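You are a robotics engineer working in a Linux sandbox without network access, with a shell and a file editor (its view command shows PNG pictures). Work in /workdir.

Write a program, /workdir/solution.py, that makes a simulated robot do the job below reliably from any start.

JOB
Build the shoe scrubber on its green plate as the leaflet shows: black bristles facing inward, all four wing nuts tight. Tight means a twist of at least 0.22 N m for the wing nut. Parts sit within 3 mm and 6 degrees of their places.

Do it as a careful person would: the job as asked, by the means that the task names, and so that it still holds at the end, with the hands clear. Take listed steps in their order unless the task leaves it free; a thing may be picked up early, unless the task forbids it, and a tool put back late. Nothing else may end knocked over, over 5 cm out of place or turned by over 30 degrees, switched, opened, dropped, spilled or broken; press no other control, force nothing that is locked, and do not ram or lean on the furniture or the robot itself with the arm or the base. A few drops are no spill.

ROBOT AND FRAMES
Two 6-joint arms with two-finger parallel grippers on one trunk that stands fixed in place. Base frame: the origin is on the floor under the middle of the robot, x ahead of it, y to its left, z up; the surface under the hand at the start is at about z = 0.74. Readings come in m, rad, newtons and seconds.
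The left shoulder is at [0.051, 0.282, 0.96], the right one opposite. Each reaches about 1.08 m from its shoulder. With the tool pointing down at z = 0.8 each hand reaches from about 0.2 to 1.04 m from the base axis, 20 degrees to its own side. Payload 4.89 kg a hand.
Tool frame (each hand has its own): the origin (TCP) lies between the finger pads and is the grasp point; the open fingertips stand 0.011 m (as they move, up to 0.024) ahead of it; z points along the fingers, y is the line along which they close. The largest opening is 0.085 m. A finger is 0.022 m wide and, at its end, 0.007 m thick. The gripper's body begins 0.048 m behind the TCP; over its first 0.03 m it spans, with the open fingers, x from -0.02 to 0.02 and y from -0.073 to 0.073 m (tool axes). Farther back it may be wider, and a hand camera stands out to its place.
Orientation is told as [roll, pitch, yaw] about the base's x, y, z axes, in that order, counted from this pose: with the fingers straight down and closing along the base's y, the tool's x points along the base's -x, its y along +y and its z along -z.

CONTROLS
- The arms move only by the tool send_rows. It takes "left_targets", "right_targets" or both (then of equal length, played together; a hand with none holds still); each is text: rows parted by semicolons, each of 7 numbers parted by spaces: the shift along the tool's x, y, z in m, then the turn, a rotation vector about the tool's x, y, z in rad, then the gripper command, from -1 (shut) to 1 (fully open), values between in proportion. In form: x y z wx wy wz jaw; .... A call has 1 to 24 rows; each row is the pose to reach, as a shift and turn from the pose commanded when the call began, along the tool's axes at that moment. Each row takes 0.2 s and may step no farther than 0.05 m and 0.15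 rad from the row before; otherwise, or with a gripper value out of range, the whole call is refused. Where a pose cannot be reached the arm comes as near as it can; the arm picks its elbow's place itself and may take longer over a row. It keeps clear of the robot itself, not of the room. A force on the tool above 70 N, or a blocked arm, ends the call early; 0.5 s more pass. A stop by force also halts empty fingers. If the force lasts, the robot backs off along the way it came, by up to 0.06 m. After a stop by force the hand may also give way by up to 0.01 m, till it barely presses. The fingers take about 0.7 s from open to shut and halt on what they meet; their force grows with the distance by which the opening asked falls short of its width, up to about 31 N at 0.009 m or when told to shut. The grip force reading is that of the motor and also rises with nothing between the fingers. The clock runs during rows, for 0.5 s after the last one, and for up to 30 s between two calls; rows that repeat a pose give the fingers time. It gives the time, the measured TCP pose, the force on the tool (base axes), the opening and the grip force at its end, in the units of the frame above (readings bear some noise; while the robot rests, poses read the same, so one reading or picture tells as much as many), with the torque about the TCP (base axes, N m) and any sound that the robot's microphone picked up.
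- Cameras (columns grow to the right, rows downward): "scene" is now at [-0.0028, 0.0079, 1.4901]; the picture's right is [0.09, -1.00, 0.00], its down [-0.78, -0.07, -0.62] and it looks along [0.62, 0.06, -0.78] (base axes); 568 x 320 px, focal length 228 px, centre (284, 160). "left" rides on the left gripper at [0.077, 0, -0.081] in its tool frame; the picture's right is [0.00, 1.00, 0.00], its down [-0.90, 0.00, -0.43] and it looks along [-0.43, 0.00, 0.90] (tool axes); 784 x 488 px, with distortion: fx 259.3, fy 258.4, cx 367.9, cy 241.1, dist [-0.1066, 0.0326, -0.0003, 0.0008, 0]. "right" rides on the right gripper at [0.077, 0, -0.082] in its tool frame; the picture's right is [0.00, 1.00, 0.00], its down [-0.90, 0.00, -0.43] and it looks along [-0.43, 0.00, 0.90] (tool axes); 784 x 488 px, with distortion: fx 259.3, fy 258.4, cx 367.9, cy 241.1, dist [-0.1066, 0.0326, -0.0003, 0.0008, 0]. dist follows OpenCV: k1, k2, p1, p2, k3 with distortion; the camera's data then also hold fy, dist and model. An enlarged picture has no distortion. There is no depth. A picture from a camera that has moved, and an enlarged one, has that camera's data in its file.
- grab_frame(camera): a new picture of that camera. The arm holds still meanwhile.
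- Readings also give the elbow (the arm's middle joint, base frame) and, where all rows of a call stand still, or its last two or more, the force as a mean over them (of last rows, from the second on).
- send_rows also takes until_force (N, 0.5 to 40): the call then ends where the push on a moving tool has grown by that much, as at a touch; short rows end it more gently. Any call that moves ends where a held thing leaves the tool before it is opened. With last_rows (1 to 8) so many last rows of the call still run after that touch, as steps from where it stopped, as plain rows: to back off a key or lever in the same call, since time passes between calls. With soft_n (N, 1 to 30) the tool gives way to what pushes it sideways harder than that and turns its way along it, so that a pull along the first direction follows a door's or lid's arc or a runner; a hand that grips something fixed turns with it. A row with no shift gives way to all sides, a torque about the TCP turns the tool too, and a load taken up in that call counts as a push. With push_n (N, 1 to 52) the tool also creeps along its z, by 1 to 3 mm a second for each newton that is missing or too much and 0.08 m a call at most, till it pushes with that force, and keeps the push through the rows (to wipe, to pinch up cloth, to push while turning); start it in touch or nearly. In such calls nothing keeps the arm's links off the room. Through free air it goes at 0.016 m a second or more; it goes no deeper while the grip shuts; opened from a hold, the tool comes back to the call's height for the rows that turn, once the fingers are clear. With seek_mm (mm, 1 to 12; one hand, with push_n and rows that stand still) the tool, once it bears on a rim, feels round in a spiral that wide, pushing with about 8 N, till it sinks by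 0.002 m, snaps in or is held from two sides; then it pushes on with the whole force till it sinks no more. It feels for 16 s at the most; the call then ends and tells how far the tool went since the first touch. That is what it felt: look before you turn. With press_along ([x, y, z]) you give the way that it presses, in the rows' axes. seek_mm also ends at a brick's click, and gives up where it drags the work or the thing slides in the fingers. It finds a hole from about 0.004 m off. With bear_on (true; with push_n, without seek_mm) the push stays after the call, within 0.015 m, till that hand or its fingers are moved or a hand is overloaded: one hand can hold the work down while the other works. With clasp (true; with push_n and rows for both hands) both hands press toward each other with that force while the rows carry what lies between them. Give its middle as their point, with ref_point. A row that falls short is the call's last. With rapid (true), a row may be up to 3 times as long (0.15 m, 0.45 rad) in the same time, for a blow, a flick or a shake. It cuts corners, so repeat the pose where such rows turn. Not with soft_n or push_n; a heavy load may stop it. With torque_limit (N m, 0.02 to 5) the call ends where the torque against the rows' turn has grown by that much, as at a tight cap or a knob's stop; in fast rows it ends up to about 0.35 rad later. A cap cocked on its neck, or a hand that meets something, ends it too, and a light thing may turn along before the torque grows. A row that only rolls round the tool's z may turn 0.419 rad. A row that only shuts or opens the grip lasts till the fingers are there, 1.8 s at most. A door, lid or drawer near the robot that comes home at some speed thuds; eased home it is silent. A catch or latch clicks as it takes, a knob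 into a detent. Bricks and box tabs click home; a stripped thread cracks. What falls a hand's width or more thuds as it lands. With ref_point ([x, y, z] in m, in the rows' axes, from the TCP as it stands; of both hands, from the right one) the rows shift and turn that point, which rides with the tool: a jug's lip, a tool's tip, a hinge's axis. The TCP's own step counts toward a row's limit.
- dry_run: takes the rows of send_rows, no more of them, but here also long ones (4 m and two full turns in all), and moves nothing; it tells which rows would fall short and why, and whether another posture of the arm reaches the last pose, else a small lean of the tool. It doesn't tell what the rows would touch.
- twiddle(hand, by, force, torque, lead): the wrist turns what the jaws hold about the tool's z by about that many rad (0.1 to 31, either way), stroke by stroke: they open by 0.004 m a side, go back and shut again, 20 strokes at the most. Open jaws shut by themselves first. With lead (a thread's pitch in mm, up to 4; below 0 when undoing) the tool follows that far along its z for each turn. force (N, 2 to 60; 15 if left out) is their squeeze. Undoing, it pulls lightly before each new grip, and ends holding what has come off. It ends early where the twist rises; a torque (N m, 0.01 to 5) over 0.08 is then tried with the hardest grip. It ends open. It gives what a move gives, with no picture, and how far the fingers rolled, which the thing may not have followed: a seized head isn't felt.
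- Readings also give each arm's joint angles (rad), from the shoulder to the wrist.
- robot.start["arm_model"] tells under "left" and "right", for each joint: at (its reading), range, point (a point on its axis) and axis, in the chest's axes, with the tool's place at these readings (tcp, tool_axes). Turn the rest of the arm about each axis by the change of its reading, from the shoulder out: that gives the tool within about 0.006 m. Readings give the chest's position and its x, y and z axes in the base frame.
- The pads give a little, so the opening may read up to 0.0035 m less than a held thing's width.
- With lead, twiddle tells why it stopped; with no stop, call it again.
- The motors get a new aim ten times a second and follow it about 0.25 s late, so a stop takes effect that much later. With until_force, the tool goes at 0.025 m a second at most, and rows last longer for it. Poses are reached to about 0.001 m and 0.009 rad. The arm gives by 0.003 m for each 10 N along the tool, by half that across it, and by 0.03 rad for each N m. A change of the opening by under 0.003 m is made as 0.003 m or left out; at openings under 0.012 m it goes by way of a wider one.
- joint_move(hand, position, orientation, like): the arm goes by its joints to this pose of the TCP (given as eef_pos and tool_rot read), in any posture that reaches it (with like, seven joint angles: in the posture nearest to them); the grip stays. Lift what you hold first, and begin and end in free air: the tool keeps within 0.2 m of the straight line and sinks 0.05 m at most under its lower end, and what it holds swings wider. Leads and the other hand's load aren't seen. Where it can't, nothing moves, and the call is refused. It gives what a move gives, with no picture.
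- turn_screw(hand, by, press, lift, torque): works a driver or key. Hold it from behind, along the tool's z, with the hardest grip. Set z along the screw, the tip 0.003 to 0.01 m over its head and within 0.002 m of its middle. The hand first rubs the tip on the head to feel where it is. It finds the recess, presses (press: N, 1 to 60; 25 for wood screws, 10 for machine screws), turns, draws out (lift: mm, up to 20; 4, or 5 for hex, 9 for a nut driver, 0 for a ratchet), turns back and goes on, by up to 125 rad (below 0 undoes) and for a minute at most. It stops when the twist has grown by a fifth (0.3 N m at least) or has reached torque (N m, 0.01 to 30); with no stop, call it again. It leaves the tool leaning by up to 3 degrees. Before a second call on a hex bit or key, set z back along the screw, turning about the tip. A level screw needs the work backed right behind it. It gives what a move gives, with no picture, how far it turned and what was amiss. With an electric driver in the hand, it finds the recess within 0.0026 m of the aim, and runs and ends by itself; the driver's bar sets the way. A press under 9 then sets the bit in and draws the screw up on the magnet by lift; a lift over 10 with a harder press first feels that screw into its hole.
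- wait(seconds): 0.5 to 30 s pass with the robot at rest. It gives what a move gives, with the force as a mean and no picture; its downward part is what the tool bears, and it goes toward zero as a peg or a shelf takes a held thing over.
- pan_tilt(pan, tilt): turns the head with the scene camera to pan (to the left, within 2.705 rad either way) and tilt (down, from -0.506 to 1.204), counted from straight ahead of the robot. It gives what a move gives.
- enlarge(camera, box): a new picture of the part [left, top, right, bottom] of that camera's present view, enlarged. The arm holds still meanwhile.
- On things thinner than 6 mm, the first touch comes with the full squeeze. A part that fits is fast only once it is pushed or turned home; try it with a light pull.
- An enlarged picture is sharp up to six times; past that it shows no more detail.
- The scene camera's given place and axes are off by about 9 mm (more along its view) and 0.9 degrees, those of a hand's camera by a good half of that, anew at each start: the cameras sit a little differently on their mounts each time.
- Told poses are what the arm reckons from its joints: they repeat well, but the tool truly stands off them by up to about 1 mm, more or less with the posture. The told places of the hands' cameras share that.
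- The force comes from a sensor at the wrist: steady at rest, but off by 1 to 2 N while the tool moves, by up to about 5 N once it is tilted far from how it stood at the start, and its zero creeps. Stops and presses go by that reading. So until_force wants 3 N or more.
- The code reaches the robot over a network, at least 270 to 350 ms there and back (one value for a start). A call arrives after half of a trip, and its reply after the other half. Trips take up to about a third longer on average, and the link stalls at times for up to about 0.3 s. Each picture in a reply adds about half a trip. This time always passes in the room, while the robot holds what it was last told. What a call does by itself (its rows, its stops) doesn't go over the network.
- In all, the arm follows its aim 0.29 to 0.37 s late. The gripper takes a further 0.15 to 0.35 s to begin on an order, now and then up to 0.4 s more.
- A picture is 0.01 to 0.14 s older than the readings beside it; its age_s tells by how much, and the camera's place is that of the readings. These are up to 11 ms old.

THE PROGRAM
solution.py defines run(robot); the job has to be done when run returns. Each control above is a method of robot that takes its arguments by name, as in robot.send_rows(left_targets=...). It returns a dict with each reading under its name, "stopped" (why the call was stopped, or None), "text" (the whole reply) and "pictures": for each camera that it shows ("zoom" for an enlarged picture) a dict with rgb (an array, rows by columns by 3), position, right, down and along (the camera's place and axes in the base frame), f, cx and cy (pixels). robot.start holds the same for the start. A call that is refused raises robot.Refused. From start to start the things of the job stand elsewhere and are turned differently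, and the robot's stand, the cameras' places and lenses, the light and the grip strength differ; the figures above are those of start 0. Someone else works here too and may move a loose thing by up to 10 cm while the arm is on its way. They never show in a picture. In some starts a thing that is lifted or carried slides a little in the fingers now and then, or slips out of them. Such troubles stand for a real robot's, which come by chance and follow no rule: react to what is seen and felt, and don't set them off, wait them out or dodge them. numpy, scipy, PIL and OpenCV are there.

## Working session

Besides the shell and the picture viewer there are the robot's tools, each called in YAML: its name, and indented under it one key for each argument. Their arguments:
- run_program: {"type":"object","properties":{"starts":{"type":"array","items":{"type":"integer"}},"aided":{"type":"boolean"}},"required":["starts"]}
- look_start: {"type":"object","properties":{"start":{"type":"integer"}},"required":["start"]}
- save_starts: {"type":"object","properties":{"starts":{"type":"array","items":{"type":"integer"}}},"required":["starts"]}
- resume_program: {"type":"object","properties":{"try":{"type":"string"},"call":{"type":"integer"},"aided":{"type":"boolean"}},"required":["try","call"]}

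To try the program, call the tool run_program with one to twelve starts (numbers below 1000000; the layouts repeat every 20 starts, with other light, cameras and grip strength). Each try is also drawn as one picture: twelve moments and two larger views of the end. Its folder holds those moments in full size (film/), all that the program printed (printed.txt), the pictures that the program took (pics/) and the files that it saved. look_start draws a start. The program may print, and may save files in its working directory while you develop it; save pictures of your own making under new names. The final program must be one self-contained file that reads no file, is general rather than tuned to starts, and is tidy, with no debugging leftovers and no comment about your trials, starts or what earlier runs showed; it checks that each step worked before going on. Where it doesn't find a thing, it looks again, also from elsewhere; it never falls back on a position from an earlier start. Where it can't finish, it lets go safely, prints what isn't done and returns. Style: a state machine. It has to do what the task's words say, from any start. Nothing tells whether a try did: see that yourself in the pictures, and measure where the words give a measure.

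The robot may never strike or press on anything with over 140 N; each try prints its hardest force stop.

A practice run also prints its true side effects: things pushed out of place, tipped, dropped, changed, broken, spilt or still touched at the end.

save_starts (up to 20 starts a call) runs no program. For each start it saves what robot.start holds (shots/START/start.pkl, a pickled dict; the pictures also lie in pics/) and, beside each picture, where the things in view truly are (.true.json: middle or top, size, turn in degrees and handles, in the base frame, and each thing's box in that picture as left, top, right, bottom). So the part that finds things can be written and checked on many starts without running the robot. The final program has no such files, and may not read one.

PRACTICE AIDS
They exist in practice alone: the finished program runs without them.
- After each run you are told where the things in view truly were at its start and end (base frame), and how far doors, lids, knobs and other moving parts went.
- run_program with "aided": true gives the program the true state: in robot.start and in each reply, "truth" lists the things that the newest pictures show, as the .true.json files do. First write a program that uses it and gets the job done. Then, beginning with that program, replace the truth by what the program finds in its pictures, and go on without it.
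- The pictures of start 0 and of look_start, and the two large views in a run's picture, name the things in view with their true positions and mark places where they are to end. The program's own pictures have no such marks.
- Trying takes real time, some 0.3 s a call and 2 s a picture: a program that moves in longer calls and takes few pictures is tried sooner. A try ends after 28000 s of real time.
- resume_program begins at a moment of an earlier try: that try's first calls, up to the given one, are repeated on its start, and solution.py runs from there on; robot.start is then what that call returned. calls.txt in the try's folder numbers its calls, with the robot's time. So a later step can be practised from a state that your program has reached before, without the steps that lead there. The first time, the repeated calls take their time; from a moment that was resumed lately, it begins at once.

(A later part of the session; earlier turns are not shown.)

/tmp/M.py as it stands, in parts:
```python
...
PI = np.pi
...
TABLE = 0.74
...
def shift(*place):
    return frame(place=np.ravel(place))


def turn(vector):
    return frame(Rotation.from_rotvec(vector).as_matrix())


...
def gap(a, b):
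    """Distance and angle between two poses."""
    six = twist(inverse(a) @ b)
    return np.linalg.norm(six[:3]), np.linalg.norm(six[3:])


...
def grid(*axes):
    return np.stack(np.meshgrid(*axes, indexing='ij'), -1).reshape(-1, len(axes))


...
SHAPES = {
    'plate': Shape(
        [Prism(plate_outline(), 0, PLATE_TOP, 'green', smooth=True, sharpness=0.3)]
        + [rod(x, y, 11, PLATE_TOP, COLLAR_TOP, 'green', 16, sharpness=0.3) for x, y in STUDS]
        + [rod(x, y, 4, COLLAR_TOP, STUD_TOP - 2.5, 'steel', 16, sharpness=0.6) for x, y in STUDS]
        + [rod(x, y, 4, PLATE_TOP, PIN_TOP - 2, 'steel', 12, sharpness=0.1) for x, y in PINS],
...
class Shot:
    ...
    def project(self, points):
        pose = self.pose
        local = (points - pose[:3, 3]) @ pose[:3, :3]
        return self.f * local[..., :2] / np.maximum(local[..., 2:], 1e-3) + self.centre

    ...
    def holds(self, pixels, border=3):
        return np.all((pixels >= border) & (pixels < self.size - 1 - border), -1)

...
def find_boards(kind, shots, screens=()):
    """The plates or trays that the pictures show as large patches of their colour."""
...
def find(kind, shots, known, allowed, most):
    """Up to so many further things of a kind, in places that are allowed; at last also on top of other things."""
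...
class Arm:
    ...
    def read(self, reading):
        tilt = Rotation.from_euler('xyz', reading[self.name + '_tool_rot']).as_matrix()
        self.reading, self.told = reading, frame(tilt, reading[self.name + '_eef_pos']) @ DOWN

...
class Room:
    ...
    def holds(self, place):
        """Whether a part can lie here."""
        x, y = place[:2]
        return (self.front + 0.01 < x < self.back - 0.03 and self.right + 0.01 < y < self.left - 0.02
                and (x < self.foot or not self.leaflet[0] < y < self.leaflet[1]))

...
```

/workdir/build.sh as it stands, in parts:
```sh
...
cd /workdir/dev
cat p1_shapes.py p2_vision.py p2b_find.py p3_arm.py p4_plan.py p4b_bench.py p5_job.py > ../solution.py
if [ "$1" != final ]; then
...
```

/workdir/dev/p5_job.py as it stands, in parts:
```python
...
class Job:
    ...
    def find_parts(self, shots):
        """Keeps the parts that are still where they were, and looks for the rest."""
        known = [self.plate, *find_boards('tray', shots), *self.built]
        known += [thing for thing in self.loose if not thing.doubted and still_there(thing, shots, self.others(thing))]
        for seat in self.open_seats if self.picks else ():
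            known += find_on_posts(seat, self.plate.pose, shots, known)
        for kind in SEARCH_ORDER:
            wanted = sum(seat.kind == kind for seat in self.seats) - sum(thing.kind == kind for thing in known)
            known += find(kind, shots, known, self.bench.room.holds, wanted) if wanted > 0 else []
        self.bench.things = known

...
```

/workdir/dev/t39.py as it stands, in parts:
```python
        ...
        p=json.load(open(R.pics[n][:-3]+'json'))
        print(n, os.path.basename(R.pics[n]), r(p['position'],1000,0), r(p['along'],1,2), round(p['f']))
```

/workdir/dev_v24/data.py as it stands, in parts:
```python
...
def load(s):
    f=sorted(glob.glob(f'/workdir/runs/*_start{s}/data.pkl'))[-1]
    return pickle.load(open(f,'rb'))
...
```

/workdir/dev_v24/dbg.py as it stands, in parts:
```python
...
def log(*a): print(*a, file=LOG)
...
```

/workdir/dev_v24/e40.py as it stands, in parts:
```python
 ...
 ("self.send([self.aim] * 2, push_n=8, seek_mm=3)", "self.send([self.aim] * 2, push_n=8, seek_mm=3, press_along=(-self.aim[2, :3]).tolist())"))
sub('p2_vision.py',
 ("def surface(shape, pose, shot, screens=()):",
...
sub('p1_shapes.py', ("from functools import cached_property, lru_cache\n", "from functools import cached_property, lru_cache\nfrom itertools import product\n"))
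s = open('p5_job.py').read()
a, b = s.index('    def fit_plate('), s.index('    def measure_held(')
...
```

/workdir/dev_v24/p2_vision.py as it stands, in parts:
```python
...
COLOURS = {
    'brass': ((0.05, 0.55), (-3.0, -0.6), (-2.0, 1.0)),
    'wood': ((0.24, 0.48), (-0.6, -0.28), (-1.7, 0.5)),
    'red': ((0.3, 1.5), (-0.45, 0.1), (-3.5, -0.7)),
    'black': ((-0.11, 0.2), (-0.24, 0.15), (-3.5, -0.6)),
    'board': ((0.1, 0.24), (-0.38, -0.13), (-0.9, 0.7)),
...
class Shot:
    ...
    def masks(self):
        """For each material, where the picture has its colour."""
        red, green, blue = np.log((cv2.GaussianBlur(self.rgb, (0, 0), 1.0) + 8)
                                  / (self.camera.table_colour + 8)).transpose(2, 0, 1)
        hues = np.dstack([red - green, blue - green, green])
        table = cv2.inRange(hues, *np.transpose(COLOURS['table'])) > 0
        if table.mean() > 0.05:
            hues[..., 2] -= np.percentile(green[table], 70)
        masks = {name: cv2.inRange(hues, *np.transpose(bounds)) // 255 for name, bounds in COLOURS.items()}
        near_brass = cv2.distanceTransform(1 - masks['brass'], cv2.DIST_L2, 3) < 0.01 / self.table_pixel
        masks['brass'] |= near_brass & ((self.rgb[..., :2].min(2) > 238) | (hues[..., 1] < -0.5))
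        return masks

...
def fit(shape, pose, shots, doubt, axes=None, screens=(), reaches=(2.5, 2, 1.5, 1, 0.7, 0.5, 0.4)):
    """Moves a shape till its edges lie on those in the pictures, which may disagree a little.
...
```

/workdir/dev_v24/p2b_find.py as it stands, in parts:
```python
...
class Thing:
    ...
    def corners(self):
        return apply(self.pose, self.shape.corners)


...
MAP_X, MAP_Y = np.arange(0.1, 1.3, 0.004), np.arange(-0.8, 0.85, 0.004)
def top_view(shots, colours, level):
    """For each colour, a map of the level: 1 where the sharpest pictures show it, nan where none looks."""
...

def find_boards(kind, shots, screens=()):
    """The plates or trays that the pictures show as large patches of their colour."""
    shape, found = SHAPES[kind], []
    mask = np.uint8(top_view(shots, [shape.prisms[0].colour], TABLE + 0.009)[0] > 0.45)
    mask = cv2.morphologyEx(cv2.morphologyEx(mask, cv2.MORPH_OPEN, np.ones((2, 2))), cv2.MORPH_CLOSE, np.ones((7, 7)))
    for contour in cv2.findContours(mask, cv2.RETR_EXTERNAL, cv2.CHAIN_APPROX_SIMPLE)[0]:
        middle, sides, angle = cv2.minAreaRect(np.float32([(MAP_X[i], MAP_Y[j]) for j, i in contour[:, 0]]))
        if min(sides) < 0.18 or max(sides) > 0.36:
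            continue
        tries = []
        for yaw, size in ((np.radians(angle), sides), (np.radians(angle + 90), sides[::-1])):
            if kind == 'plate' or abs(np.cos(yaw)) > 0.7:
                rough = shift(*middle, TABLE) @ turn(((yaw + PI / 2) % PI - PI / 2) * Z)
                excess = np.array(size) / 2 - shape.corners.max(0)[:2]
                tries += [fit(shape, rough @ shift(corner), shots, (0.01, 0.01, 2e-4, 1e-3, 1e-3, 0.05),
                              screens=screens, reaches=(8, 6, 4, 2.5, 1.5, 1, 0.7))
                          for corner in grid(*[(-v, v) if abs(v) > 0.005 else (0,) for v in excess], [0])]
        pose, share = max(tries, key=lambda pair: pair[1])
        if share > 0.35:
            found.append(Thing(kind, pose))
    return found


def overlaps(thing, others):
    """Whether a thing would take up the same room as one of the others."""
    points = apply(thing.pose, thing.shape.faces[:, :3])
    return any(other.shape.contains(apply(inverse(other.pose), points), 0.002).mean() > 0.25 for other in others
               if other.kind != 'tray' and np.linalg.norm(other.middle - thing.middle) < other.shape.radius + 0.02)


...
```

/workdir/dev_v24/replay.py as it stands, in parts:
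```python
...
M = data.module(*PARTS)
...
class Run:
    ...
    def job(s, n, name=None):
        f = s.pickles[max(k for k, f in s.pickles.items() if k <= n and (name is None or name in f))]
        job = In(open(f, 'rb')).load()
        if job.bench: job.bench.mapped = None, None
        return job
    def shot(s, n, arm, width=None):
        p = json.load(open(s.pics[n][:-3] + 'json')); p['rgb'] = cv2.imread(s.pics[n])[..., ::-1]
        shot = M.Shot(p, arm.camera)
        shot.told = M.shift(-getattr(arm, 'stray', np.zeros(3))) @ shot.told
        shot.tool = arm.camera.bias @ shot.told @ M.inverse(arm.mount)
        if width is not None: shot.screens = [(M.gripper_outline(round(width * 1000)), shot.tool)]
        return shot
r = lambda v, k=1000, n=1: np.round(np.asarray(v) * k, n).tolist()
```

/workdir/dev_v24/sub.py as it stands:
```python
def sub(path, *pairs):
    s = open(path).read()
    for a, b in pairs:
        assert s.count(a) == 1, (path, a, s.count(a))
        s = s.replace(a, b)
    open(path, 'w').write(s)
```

```bash
cd /workdir; grep -n "wing nut\|TROUBLE\|tray" runs/029_start119/log.txt | cut -c1-200 | head -90; ls runs/029_start119/s_*.pkl | xargs -n1 basename | awk -F_ '$2>480' | tr '\n' ' '
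```

```text
20:    tray at [694.0, -166.0, 750.0] tilt 0
21:    tray at [694.0, 379.0, 750.0] tilt 0
27:    wing nut at [585.0, -149.0, 756.0] tilt 90 err [0.5, -1.2, -0.8] true tilt 90
28:    wing nut at [507.0, -126.0, 747.0] tilt 90 err [0.8, -1.3, -1.1] true tilt 90
29:    wing nut at [570.0, -54.0, 756.0] tilt 90 err [0.7, -1.7, -0.8] true tilt 90
30:    wing nut at [518.0, -69.0, 747.0] tilt 90 err [-0.3, -1.3, -0.8] true tilt 90
322:  plan wing nut [585.0, -149.0, 756.0] price 30.0 right spare tool z [-0.12, -0.7, -0.71] lean 0
323:  plan wing nut [507.0, -126.0, 747.0] price 33.0 right spare tool z [0.04, -0.57, -0.82] lean 0
324:  plan wing nut [570.0, -54.0, 756.0] price 81.7 right spare tool z [0.1, 0.62, -0.78] lean 0
325:  plan wing nut [518.0, -69.0, 747.0] price 36.4 right spare tool z [-0.7, -0.07, -0.71] lean 0
329:  examine wing nut q 0.99 moved 2.5 at [588.0, -149.0, 757.0] tilt 90 err [0.7, -1.0, 0.0] true tilt 90
330:  plan wing nut [588.0, -149.0, 757.0] price 31.1 right spare tool z [-0.12, -0.7, -0.71] lean 0
334:  settle wing nut q 0.95 moved [0.4, 0.4, 0.1] at [588.0, -149.0, 757.0] tilt 90 err [1.1, -0.6, 0.1] true tilt 90
345:  plan wing nut [385.0, -43.0, 752.0] price 5.1 left  tool z [0.0, -0.0, -1.0] lean 0
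349:  examine wing nut q 0.43 moved 11.5 at [376.0, -50.0, 750.0] tilt 0 err [1.9, 2.1, -1.1] true tilt 0
350:  TROUBLE the wing nut is not where it was
361:    tray at [693.0, 379.0, 750.0] tilt 0
373:    wing nut at [508.0, -127.0, 746.0] tilt 90 err [1.7, -1.5, -2.0] true tilt 90
374:    wing nut at [518.0, -69.0, 747.0] tilt 90 err [0.4, -1.5, -1.0] true tilt 90
375:    wing nut at [375.0, -52.0, 749.0] tilt 0 err [0.8, 0.2, -2.1] true tilt 0
377:  plan wing nut [508.0, -127.0, 746.0] price 37.5 left spare tool z [0.04, -0.57, -0.82] lean 0
378:  plan wing nut [518.0, -69.0, 747.0] price 40.4 right spare tool z [-0.7, -0.07, -0.71] lean 0
379:  plan wing nut [375.0, -52.0, 749.0] price 6.3 right  tool z [-0.0, -0.0, -1.0] lean 0
383:  examine wing nut q 0.87 moved 2.1 at [374.0, -52.0, 751.0] tilt 0 err [-0.1, -0.4, -0.2] true tilt 0
384:  plan wing nut [374.0, -52.0, 751.0] price 5.3 right  tool z [-0.0, -0.0, -1.0] lean 0
388:  settle wing nut q 0.81 moved [-0.0, -0.3, 0.0] at [374.0, -53.0, 751.0] tilt 0 err [-0.1, -0.7, -0.2] true tilt 0
426:  TROUBLE the jaws have lost the wing nut
438:    tray at [697.0, -168.0, 750.0] tilt 0
439:    tray at [694.0, 379.0, 750.0] tilt 0
451:    wing nut at [507.0, -126.0, 748.0] tilt 90 err [0.7, -1.3, -0.2] true tilt 90
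452:    wing nut at [518.0, -69.0, 747.0] tilt 90 err [-0.3, -1.3, -0.6] true tilt 90
453:    wing nut at [533.0, 16.0, 832.0] tilt 2 err [0.2, -0.7, -0.7] true tilt 0
454:    wing nut at [576.0, -54.0, 756.0] tilt 90 err [0.8, -1.2, -1.0] true tilt 90
456:  plan wing nut [533.0, 16.0, 832.0] price 8.7 left  tool z [0.03, 0.0, -1.0] lean 0
458:  examine wing nut q 0.96 moved 1.2 at [533.0, 16.0, 833.0] tilt 0 err [-0.4, -0.5, 0.2] true tilt 0
459:  plan wing nut [533.0, 16.0, 833.0] price 8.1 left  tool z [-0.0, 0.0, -1.0] lean 0
462:  settle wing nut q 0.94 moved [0.1, 0.3, 0.0] at [533.0, 17.0, 833.0] tilt 0 err [-0.3, -0.2, 0.2] true tilt 0
472:  settle wing nut q 0.96 moved [-0.2, -1.0, 0.6] at [533.0, 16.0, 833.0] tilt 0 err [-0.2, -1.1, 0.3] true tilt 0
473:  settle wing nut q 0.68 moved [-0.1, -0.8, 0.3] at [533.0, 16.0, 833.0] tilt 0 err [0.0, -0.9, 0.0] true tilt 0
475:  plan wing nut [507.0, -126.0, 748.0] price 36.9 right spare tool z [0.05, -0.57, -0.82] lean 0
476:  plan wing nut [518.0, -69.0, 747.0] price 36.2 right spare tool z [-0.7, -0.07, -0.71] lean 0
477:  plan wing nut [576.0, -54.0, 756.0] price 76.3 right spare tool z [-0.18, 0.68, -0.71] lean 0
481:  examine wing nut q 0.98 moved 1.0 at [518.0, -69.0, 748.0] tilt 90 err [0.0, -0.9, 0.2] true tilt 90
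482:  plan wing nut [518.0, -69.0, 748.0] price 35.8 right spare tool z [-0.7, -0.06, -0.71] lean 0
486:  settle wing nut q 0.99 moved [-0.2, -0.2, 0.0] at [518.0, -69.0, 748.0] tilt 90 err [-0.2, -1.2, 0.2] true tilt 90
497:  plan wing nut [385.0, 18.0, 751.0] price 5.3 left  tool z [0.0, -0.0, -1.0] lean 0
501:  examine wing nut q 0.81 moved 0.6 at [386.0, 17.0, 751.0] tilt 0 err [-0.1, -0.5, -0.1] true tilt 0
502:  plan wing nut [386.0, 17.0, 751.0] price 5.2 left  tool z [-0.0, 0.0, -1.0] lean 0
506:  settle wing nut q 0.96 moved [0.1, 0.4, 0.0] at [386.0, 18.0, 751.0] tilt 0 err [-0.0, -0.1, -0.1] true tilt 0
550:  settle wing nut q 0.61 moved [-0.2, -0.2, 0.6] at [697.0, 204.0, 833.0] tilt 0 err [-0.3, -1.0, 0.3] true tilt 0
551:  settle wing nut q 0.97 moved [-0.1, -0.3, 0.5] at [697.0, 204.0, 833.0] tilt 0 err [-0.2, -1.1, 0.2] true tilt 0
553:  plan wing nut [507.0, -126.0, 748.0] price 87.6 right spare tool z [-0.01, 0.09, -1.0] lean 0
554:  plan wing nut [576.0, -54.0, 756.0] price 76.3 right spare tool z [-0.18, 0.68, -0.71] lean 0
559:  examine wing nut q 0.98 moved 1.2 at [576.0, -54.0, 757.0] tilt 90 err [0.7, -0.8, 0.2] true tilt 90
560:  plan wing nut [576.0, -54.0, 757.0] price 74.1 right spare tool z [-0.15, 0.55, -0.82] lean 0
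564:  settle wing nut q 0.98 moved [0.2, 0.2, -0.0] at [576.0, -54.0, 757.0] tilt 90 err [0.9, -0.6, 0.2] true tilt 90
575:  plan wing nut [404.0, -43.0, 749.0] price 31.0 left spare tool z [-0.0, 0.71, -0.7] lean 0
579:  examine wing nut q 0.97 moved 0.9 at [404.0, -43.0, 748.0] tilt 90 err [-0.1, -1.1, 0.1] true tilt 90
580:  plan wing nut [404.0, -43.0, 748.0] price 31.2 left spare tool z [-0.0, 0.71, -0.71] lean 0
584:  settle wing nut q 0.98 moved [-0.2, 0.3, -0.0] at [404.0, -43.0, 748.0] tilt 90 err [-0.2, -0.8, 0.1] true tilt 90
595:  plan wing nut [384.0, 17.0, 751.0] price 3.7 left  tool z [-0.0, 0.0, -1.0] lean 0
600:  examine wing nut q 0.93 moved 0.8 at [385.0, 17.0, 751.0] tilt 0 err [-0.4, -0.9, -0.1] true tilt 0
601:  plan wing nut [385.0, 17.0, 751.0] price 3.9 left  tool z [-0.0, 0.0, -1.0] lean 0
605:  settle wing nut q 0.95 moved [-0.3, 0.5, 0.0] at [384.0, 18.0, 751.0] tilt 0 err [-0.7, -0.4, -0.1] true tilt 0
647:  settle wing nut q 0.97 moved [-0.3, -0.5, 0.8] at [717.0, 39.0, 833.0] tilt 0 err [0.3, -1.0, 0.5] true tilt 0
648:  settle wing nut q 0.97 moved [-0.3, -0.5, 0.7] at [717.0, 39.0, 833.0] tilt 0 err [0.3, -1.0, 0.4] true tilt 0
650:  plan wing nut [507.0, -126.0, 748.0] price 36.9 right spare tool z [0.05, -0.57, -0.82] lean 0
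655:  examine wing nut q 0.98 moved 0.5 at [507.0, -126.0, 748.0] tilt 90 err [0.8, -1.1, 0.2] true tilt 90
656:  plan wing nut [507.0, -126.0, 748.0] price 86.9 right spare tool z [-0.01, 0.09, -1.0] lean 0
660:  settle wing nut q 0.99 moved [0.1, -0.0, 0.0] at [507.0, -126.0, 748.0] tilt 90 err [0.9, -1.1, 0.3] true tilt 90
671:  plan wing nut [386.0, 18.0, 748.0] price 29.0 left spare tool z [0.0, 0.82, -0.57] lean 0
675:  examine wing nut q 0.97 moved 1.9 at [388.0, 18.0, 748.0] tilt 90 err [0.5, -0.2, -0.2] true tilt 90
676:  plan wing nut [388.0, 18.0, 748.0] price 31.0 left spare tool z [-0.0, 0.82, -0.57] lean 0
680:  settle wing nut q 0.98 moved [-0.1, 0.2, 0.0] at [387.0, 18.0, 748.0] tilt 90 err [0.4, -0.0, -0.2] true tilt 90
691:  plan wing nut [386.0, 97.0, 750.0] price 5.8 left  tool z [0.0, 0.0, -1.0] lean 0
696:  examine wing nut q 0.95 moved 1.1 at [385.0, 97.0, 751.0] tilt 0 err [0.4, -0.9, 0.1] true tilt 0
697:  plan wing nut [385.0, 97.0, 751.0] price 5.4 left  tool z [-0.0, -0.0, -1.0] lean 0
701:  settle wing nut q 0.94 moved [-0.5, 0.3, 0.0] at [385.0, 97.0, 751.0] tilt 0 err [-0.0, -0.6, 0.1] true tilt 0
741:  settle wing nut q 0.97 moved [-0.7, -0.6, 0.4] at [512.0, 181.0, 833.0] tilt 0 err [-0.2, -1.3, 0.1] true tilt 0
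742:  settle wing nut q 0.66 moved [-0.5, -0.5, 0.3] at [512.0, 181.0, 833.0] tilt 1 err [-0.0, -1.2, 0.0] true tilt 0
s_0486_choose.pkl s_0486_survey.pkl s_0505_choose.pkl s_0516_tighten.pkl s_0534_choose.pkl s_0557_choose.pkl s_0573_insert.pkl s_0580_tighten.pkl s_0650_choose.pkl s_0674_choose.pkl s_0697_choose.pkl s_0713_insert.pkl s_0720_tighten.pkl s_0778_choose.pkl s_0801_choose.pkl s_0824_choose.pkl s_0840_insert.pkl s_0846_tighten.pkl s_0910_choose.pkl 
```

```bash
cd /workdir/dev; cat > t40.py <<'EOF'
from replay import *
A=Run('029_start119'); job=A.job(910); R=Run('028_start119')
arm=job.arms[1]
print('table colour', [a.camera.table_colour for a in job.arms])
rows=[]
for n in (730,753,776,757):
    s=R.shot(n,arm,0.0852)
    im=np.uint8(s.rgb); m=s.masks
    v=np.zeros_like(im); v[m['table']>0]=(60,60,90); v[m['board']>0]=(0,160,200); v[m['paper']>0]=(255,255,255); v[m['wood']>0]=(160,80,0); v[m['brass']>0]=(255,220,0)
    rows.append(np.hstack([im,v]))
    for name,p in (('tray',(0.62,-0.15,0.749)),('tray2',(0.62,-0.07,0.749)),('table',(0.45,-0.15,0.74))):
        px=np.int32(s.project(np.array(p)))
        if s.holds(px):
            c=s.rgb[px[1]-2:px[1]+3,px[0]-2:px[0]+3].mean((0,1)); l=np.log((c+8)/(arm.camera.table_colour+8))
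            print(n,name,c.round(),r([l[0]-l[1],l[2]-l[1],l[1]],1,2))
cv2.imwrite('/workdir/pics/a.png',np.vstack(rows)[...,::-1])
EOF
python t40.py
```

```text
table colour [array([132.00684, 140.96094, 141.93066], dtype=float32), array([177.29004, 190.42236, 181.8081 ], dtype=float32)]
730 tray [254. 245. 182.] [0.10000000149011612, -0.23999999463558197, 0.23999999463558197]
730 tray2 [254. 250. 191.] [0.07999999821186066, -0.2199999988079071, 0.25999999046325684]
730 table [208. 221. 215.] [0.009999999776482582, 0.019999999552965164, 0.14000000059604645]
753 tray [254. 254. 192.] [0.07000000029802322, -0.2199999988079071, 0.2800000011920929]
753 tray2 [254. 255. 201.] [0.07000000029802322, -0.18000000715255737, 0.2800000011920929]
753 table [216. 230. 223.] [0.009999999776482582, 0.009999999776482582, 0.18000000715255737]
776 tray [254. 251. 187.] [0.07999999821186066, -0.23999999463558197, 0.27000001072883606]
776 tray2 [255. 254. 195.] [0.07000000029802322, -0.20999999344348907, 0.2800000011920929]
776 table [209. 223. 217.] [0.009999999776482582, 0.009999999776482582, 0.15000000596046448]
757 tray [254. 229. 165.] [0.17000000178813934, -0.27000001072883606, 0.18000000715255737]
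```

View /workdir/pics/a.png

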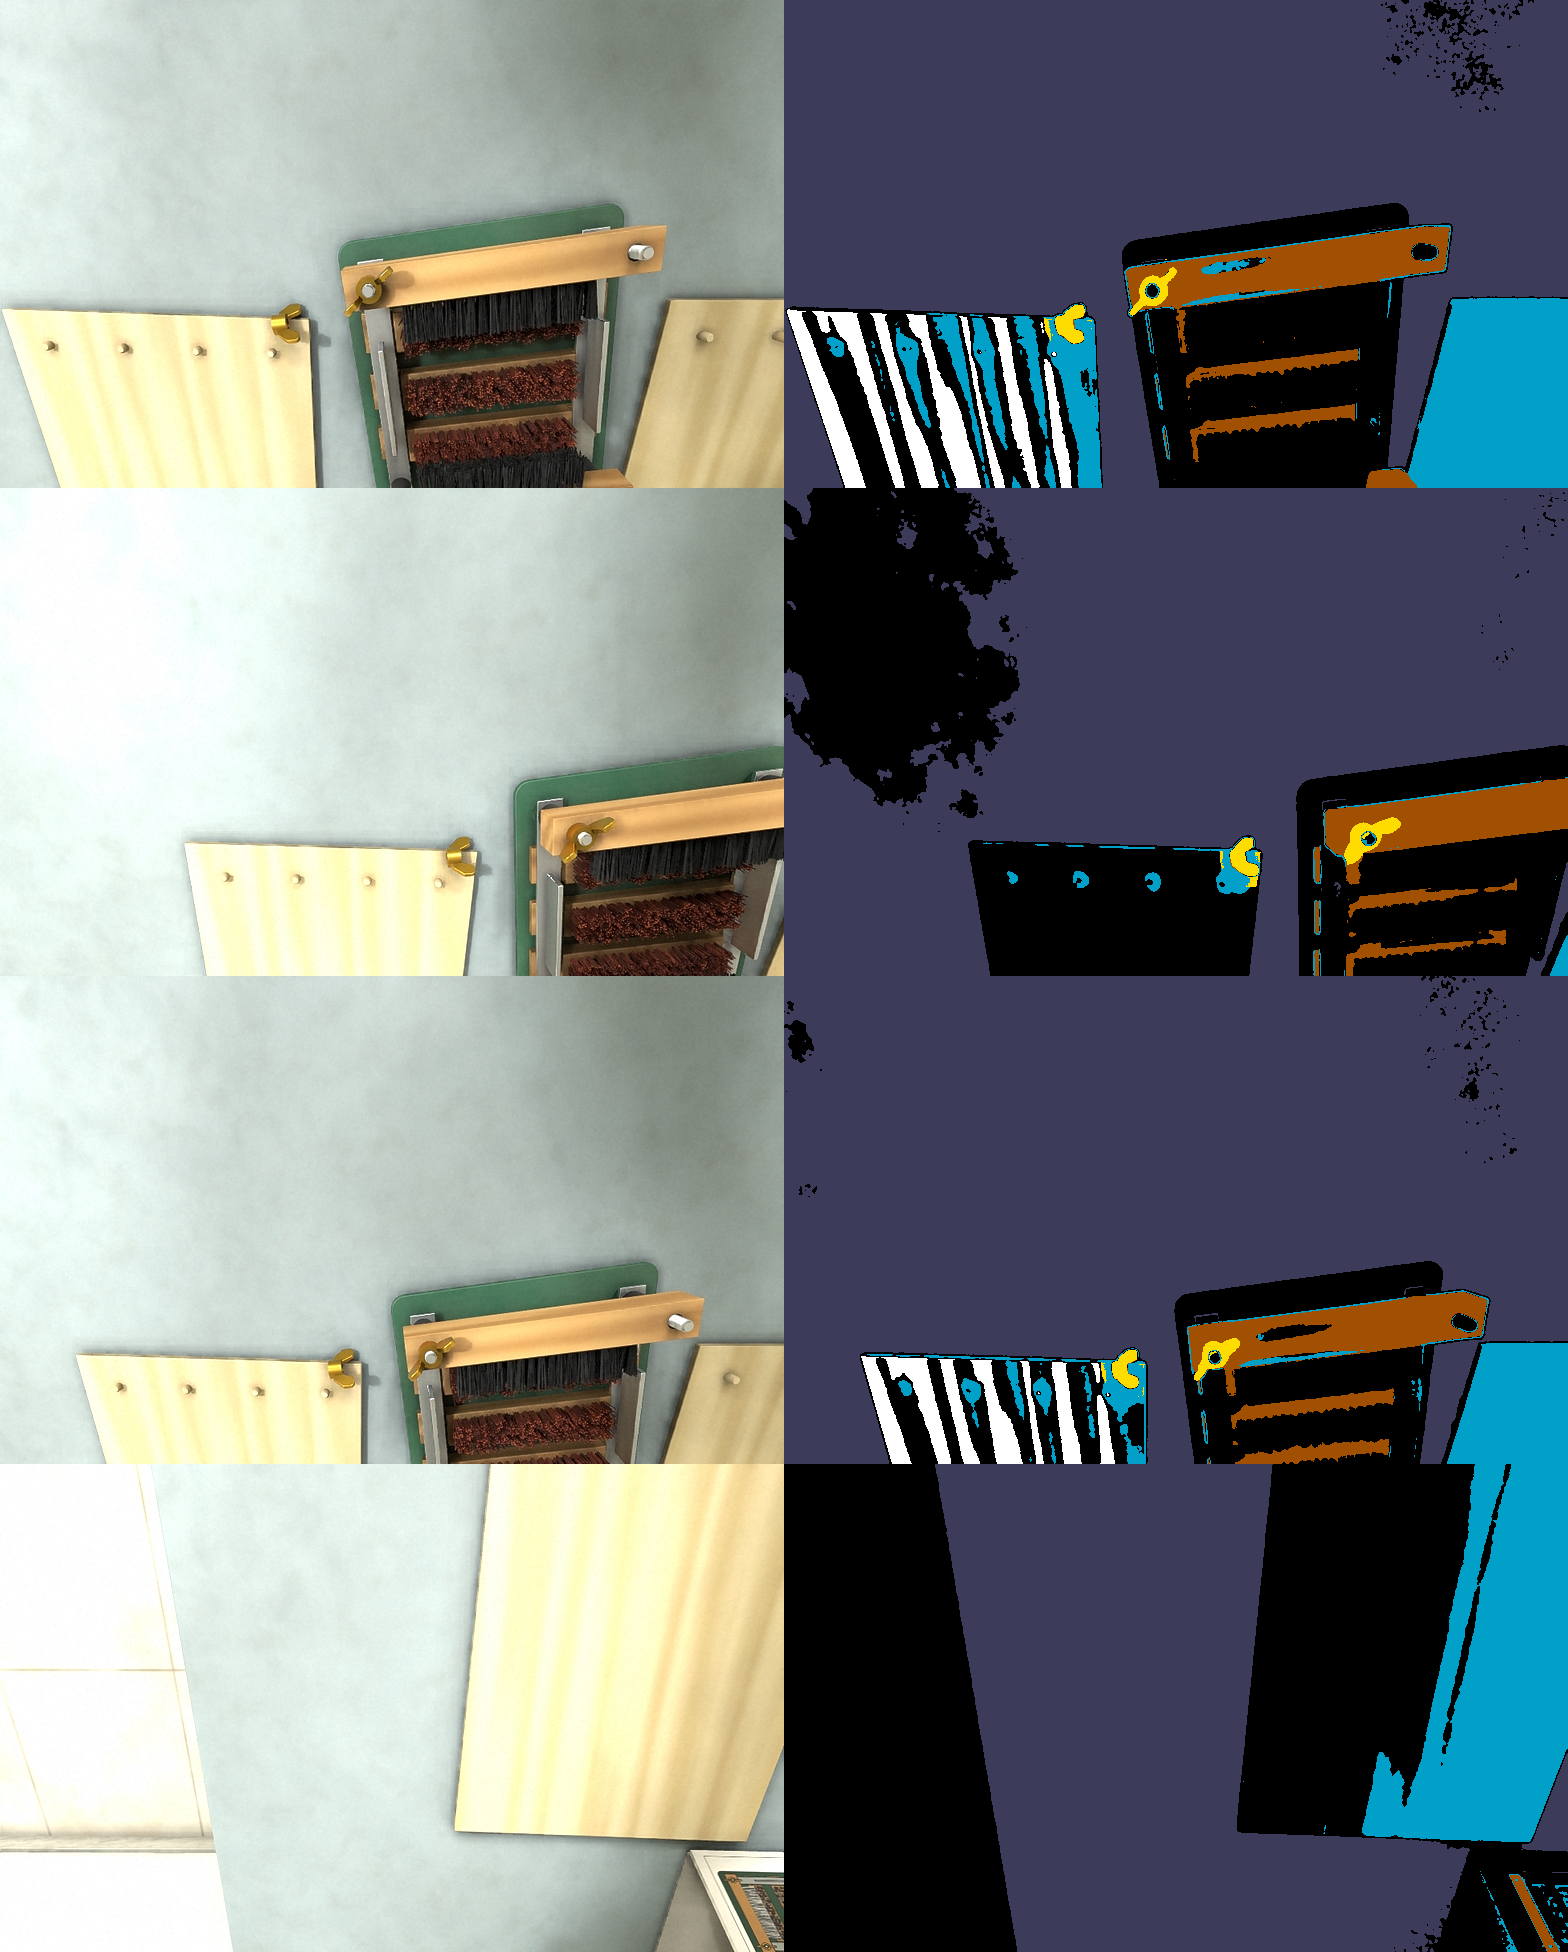

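```bash
cd /workdir/dev; cat > t41.py <<'EOF'
"""Replays the surveys of the failed try: which trays and nuts are found."""
from replay import *
import sys
A=Run('029_start119'); R=Run('028_start119')
ns=sorted(R.pics); wide=[]
for n in ns:
    p=json.load(open(R.pics[n][:-3]+'json'))
    if 440<p['f']<520 and p['position'][2]>1.09 and 'zoom' in R.pics[n] and n>30: wide.append((n,p['f']>475))
groups=[[wide[0]]]
for a in wide[1:]:
    if a[0]-groups[-1][-1][0]>6 or (a[1] and not groups[-1][-1][1]): groups.append([])
    groups[-1].append(a)
job=A.job(910)
for g in [g for g in groups if len(g)>5][:int(sys.argv[1])]:
    shots=[R.shot(n,job.arms[0 if left else 1],0.0852) for n,left in g]
    trays=M.find_boards('tray',shots)
    known=[job.plate,*trays,*job.built]
    nuts=M.find('wing nut',shots,known,job.bench.room.holds,1) if g[0][0]>700 else []
    print(g[0][0],len(g),'trays',[r(t.middle,1000,0)[:2] for t in trays],'nuts',[r(t.middle) for t in nuts],flush=True)
EOF
python t41.py 7; sed -n 389,430p ../runs/029_start119/log.txt | cut -c1-220; sed -n 335,350p ../runs/029_start119/log.txt | cut -c1-220
```

```text
41 8 trays [[694.0, -166.0], [694.0, 379.0]] nuts []
72 8 trays [[693.0, 378.0], [694.0, -167.0]] nuts []
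720 8 trays [[703.0, -165.0], [694.0, 379.0]] nuts []
744 8 trays [[703.0, -167.0], [693.0, 379.0]] nuts [[550.9, 35.0, 780.5]]
767 8 trays [[694.0, 379.0]] nuts []
790 8 trays [[703.0, -168.0], [693.0, 379.0]] nuts []
813 7 trays [[693.0, 379.0]] nuts [[569.0, -60.7, 749.8]]
  jaws 35.4 34.7
  feel from [-0.5, 0.2, -50.2, -6.2, 0.4, 1.3] to [0.4, 0.1, 0.1, 3.8, 0.4, 1.3] False [0.9, -0.9, 0.5]
  jaws 0 16.0
  feel from [0.1, -0.0, 14.9, 1.4, 0.2, 0.5] to [0.4, -0.1, 0.2, 1.4, 0.2, 0.5] False [1.0, -0.2, -0.4]
carry #415 t=1024 cpu=103 mem=338
insert #415 t=1024 cpu=103 mem=338
  held True share 0.98 off [-0.3, -0.0, 0.1, 1.9, -1.2, -4.6] w 16.0 at [533.0, 16.0, 874.0] tilt 0 err [-0.0, -0.8, 0.0] true tilt 0
  plate share 0.81 moved [0.6] [1.5, -0.4, -0.2] at [616.0, 110.0, 788.0] tilt 0 err [1.4, -1.0, -1.4] true tilt 0
  plate share 0.85 moved [-0.0] [-0.0, 0.0, 0.0] at [616.0, 110.0, 788.0] tilt 0 err [1.4, -1.0, -1.4] true tilt 0
  feel from [-0.2, -0.1, -45.4, -5.1, -1.2, 4.2] to [0.1, 0.1, -18.9, -5.1, -1.2, 2.2] True [0.6, -0.6, 0.7]
    #422 r {'push_n': 8, 'seek_mm': 3, 'press_along': [-0.0, -0.006999942833473391, 0.9999755001000414]} pos [533.0, 16.1, 857.7] F [0.6, -0.3, 1.5] T [0.07, 0.09, 0.0] w 16.0 row 2 (right hand): it sank and bears again,
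         0.0, 0.0], [0.0, 1.0, 0.0], [0.0, 0.0, 1.0]] | head pan, tilt: [0.0, 0.902] | stopped in row 2 (right hand): it sank and bears again, or is held from two sides; the commanded pose is now the measured one
tighten #422 t=1037 cpu=103 mem=338
    #423 r {'push_n': 4, 'torque_limit': 0.15} pos [533.4, 17.0, 857.3] F [0.8, 2.3, 2.2] T [0.23, 0.06, 0.05] w 16.0 
  jaws 50.0 49.9
    #427 r {'push_n': 4, 'torque_limit': 0.15} pos [533.5, 16.7, 857.2] F [4.0, -0.2, 2.6] T [0.1, 0.09, 0.03] w 16.0 
  jaws 50.0 49.9
    #431 r {'push_n': 4, 'torque_limit': 0.15} pos [533.7, 16.6, 856.8] F [0.6, -0.6, 2.7] T [0.09, 0.1, 0.03] w 16.0 
  jaws 50.0 49.9
    #435 r {'push_n': 4, 'torque_limit': 0.15} pos [533.7, 16.1, 856.5] F [0.6, -0.5, 2.8] T [0.03, 0.1, 0.02] w 16.0 
  jaws 50.0 49.9
    #439 r {'push_n': 4, 'torque_limit': 0.15} pos [533.3, 16.8, 856.2] F [1.1, -0.3, 2.1] T [0.03, 0.05, 0.03] w 16.0 
  jaws 50.0 49.6
    #443 r {'push_n': 4, 'torque_limit': 0.15} pos [533.6, 16.9, 856.1] F [1.9, 3.2, 2.6] T [0.09, 0.12, 0.03] w 16.0 
  jaws 50.0 49.6
    #447 r {'push_n': 4, 'torque_limit': 0.15} pos [533.6, 16.9, 855.9] F [-3.9, -1.6, 2.8] T [0.07, 0.06, 0.03] w 16.0 
  jaws 50.0 49.6
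    #451 r {'push_n': 4, 'torque_limit': 0.15} pos [533.7, 16.2, 855.8] F [0.2, -0.7, 2.8] T [0.1, 0.07, 0.03] w 16.0 
  jaws 50.0 49.6
    #455 r {'push_n': 4, 'torque_limit': 0.15} pos [533.7, 16.6, 855.7] F [0.8, -0.6, 5.5] T [0.08, 0.13, 0.04] w 16.0 
  jaws 50.0 49.6
    #459 r {'push_n': 4, 'torque_limit': 0.15} pos [533.4, 16.8, 855.4] F [-1.6, 2.2, 3.2] T [0.1, 0.1, 0.03] w 16.0 
  jaws 50.0 49.6
    #463 r {'push_n': 4, 'torque_limit': 0.15} pos [533.5, 16.9, 855.4] F [0.7, 2.5, 2.5] T [0.16, 0.05, 0.03] w 16.0 
  jaws 50.0 49.6
    #467 r {'push_n': 4, 'torque_limit': 0.15} pos [533.4, 15.7, 862.0] F [-0.9, -4.5, 5.3] T [0.08, 0.17, 0.04] w 4.0 
  jaws 50.0 50.4
  TROUBLE the jaws have lost the wing nut
recover #480 t=1178 cpu=103 mem=338
  feel from [0.1, -0.1, -0.0, 1.2, -0.7, -0.7] to [0.1, -0.1, -0.0, 1.2, -0.7, -0.7] False [0.4, -0.6, 0.3]
  jaws 11.0 10.9
  feel from [-0.0, -0.5, 30.1, -1.5, -0.0, 0.2] to [0.0, -0.3, 0.5, -1.5, -0.0, 0.2] False [0.4, -1.0, -0.3]
  jaws 57.9 57.9
  feel from [-36.0, 0.0, -35.1, -2.0, 2.6, 3.1] to [0.7, -0.0, 0.4, -2.0, 2.6, 3.1] False [1.6, -0.6, -0.2]
  jaws 0 38.4
  feel from [10.7, -0.2, 10.1, -0.8, 1.5, -0.2] to [-0.1, 0.6, 0.4, 1.2, 1.5, -0.2] False [1.5, -0.8, -0.1]
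carry #363 t=892 cpu=83 mem=338
set_down #363 t=892 cpu=84 mem=338
  held True share 0.99 off [-0.1, 0.1, 0.9, -3.5, -20.7, -3.0] w 38.4 at [385.0, -43.0, 874.0] tilt 1 err [0.5, 0.3, 0.9] true tilt 3
  feel from [98.9, -0.6, -95.2, 1.7, -0.0, 0.3] to [18.1, -0.1, -17.0, 1.7, -0.0, 0.3] True [0.9, 0.0, 0.6]
  jaws 57.9 58.4
choose #370 t=912 cpu=84 mem=338
  plan wing nut [385.0, -43.0, 752.0] price 5.1 left  tool z [0.0, -0.0, -1.0] lean 0
inspect #370 t=912 cpu=85 mem=338
  feel from [0.1, -0.0, -28.1, 2.0, -0.0, -3.0] to [-0.1, 0.1, -0.2, 2.0, 2.0, -3.0] False [0.4, 0.1, 1.5]
  feel from [-0.9, 0.1, -28.5, 0.0, 2.0, -3.0] to [-0.3, -0.7, -0.4, 0.0, 2.0, -1.0] False [-0.4, -0.4, 0.3]
  examine wing nut q 0.43 moved 11.5 at [376.0, -50.0, 750.0] tilt 0 err [1.9, 2.1, -1.1] true tilt 0
  TROUBLE the wing nut is not where it was
```

```bash
cd /workdir/dev; python - <<'EOF'
from sub import sub
sub('p2_vision.py', ("""        near_brass = cv2.distanceTransform(""", """        for name in ('wood', 'board'):      # where glare clips the red, only the lack of blue is left to go by
            least, most = COLOURS[name][1]
            masks[name] |= (self.rgb[..., 0] > 245) & (least < hues[..., 1]) & (hues[..., 1] < most + 0.03)
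        near_brass = cv2.distanceTransform("""))
s=open('p2b_find.py').read()
a=s.index('def find_boards'); b=s.index('def overlaps')
s=s[:a]+'''def find_boards(kind, shots, known=()):
    """The plates or trays that the pictures show as large patches of their colour, or where they were known to be."""
    shape, roughs, found = SHAPES[kind], [thing.pose for thing in known if thing.kind == kind], []
    mask = np.uint8(top_view(shots, [shape.prisms[0].colour], TABLE + 0.009)[0] > 0.45)
    mask = cv2.morphologyEx(cv2.morphologyEx(mask, cv2.MORPH_OPEN, np.ones((2, 2))), cv2.MORPH_CLOSE, np.ones((7, 7)))
    for contour in cv2.findContours(mask, cv2.RETR_EXTERNAL, cv2.CHAIN_APPROX_SIMPLE)[0]:
        middle, sides, angle = cv2.minAreaRect(np.float32([(MAP_X[i], MAP_Y[j]) for j, i in contour[:, 0]]))
        for yaw, size in ((np.radians(angle), sides), (np.radians(angle + 90), sides[::-1])):
            if 0.18 < min(sides) and max(sides) < 0.36 and (kind == 'plate' or abs(np.cos(yaw)) > 0.7):
                rough = shift(*middle, TABLE) @ turn(((yaw + PI / 2) % PI - PI / 2) * Z)
                excess = np.array(size) / 2 - shape.corners.max(0)[:2]
                roughs += [rough @ shift(corner)
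                           for corner in grid(*[(-v, v) if abs(v) > 0.005 else (0,) for v in excess], [0])]
    tries = [fit(shape, rough, shots, (0.01, 0.01, 2e-4, 1e-3, 1e-3, 0.05), reaches=(8, 6, 4, 2.5, 1.5, 1, 0.7))
             for rough in roughs]
    for pose, share in sorted(tries, key=lambda pair: -pair[1]):
        if share > 0.35 and all(gap(pose, thing.pose)[0] > 0.2 for thing in found):
            found.append(Thing(kind, pose))
    return found


'''+s[b:]
open('p2b_find.py','w').write(s)
sub('p5_job.py', ("*find_boards('tray', shots), *self.built]", "*find_boards('tray', shots, self.bench.things), *self.built]"))
EOF
python t41.py 9; sed -i "s/trays=M.find_boards('tray',shots)/trays=M.find_boards('tray',shots,job.bench.things if len(sys.argv)>2 else ())/" t41.py; echo with earlier; python t41.py 9 1
```

```text
41 8 trays [[694.0, 379.0], [694.0, -166.0]] nuts []
72 8 trays [[693.0, 378.0], [694.0, -167.0]] nuts []
720 8 trays [[694.0, 379.0], [703.0, -165.0]] nuts []
744 8 trays [[703.0, -167.0], [693.0, 379.0]] nuts [[550.9, 35.0, 780.5]]
767 8 trays [[694.0, 379.0], [703.0, -167.0]] nuts []
790 8 trays [[703.0, -168.0], [693.0, 379.0]] nuts []
813 7 trays [[693.0, 379.0], [703.0, -162.0]] nuts []
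836 7 trays [[703.0, -167.0], [693.0, 379.0]] nuts [[571.3, -52.7, 747.4]]
865 7 trays [[693.0, 379.0], [702.0, -167.0]] nuts [[573.1, -55.0, 747.0]]
with earlier
41 8 trays [[694.0, 379.0], [694.0, -167.0]] nuts []
72 8 trays [[693.0, 378.0], [694.0, -167.0]] nuts []
720 8 trays [[694.0, 379.0], [703.0, -168.0]] nuts []
744 8 trays [[703.0, -167.0], [693.0, 379.0]] nuts [[550.9, 35.0, 780.5]]
767 8 trays [[694.0, 379.0], [702.0, -168.0]] nuts []
790 8 trays [[703.0, -168.0], [693.0, 379.0]] nuts []
813 7 trays [[702.0, -168.0], [693.0, 379.0]] nuts []
836 7 trays [[703.0, -167.0], [693.0, 379.0]] nuts [[571.3, -52.7, 747.4]]
865 7 trays [[702.0, -168.0], [693.0, 379.0]] nuts [[573.1, -55.0, 747.0]]
```

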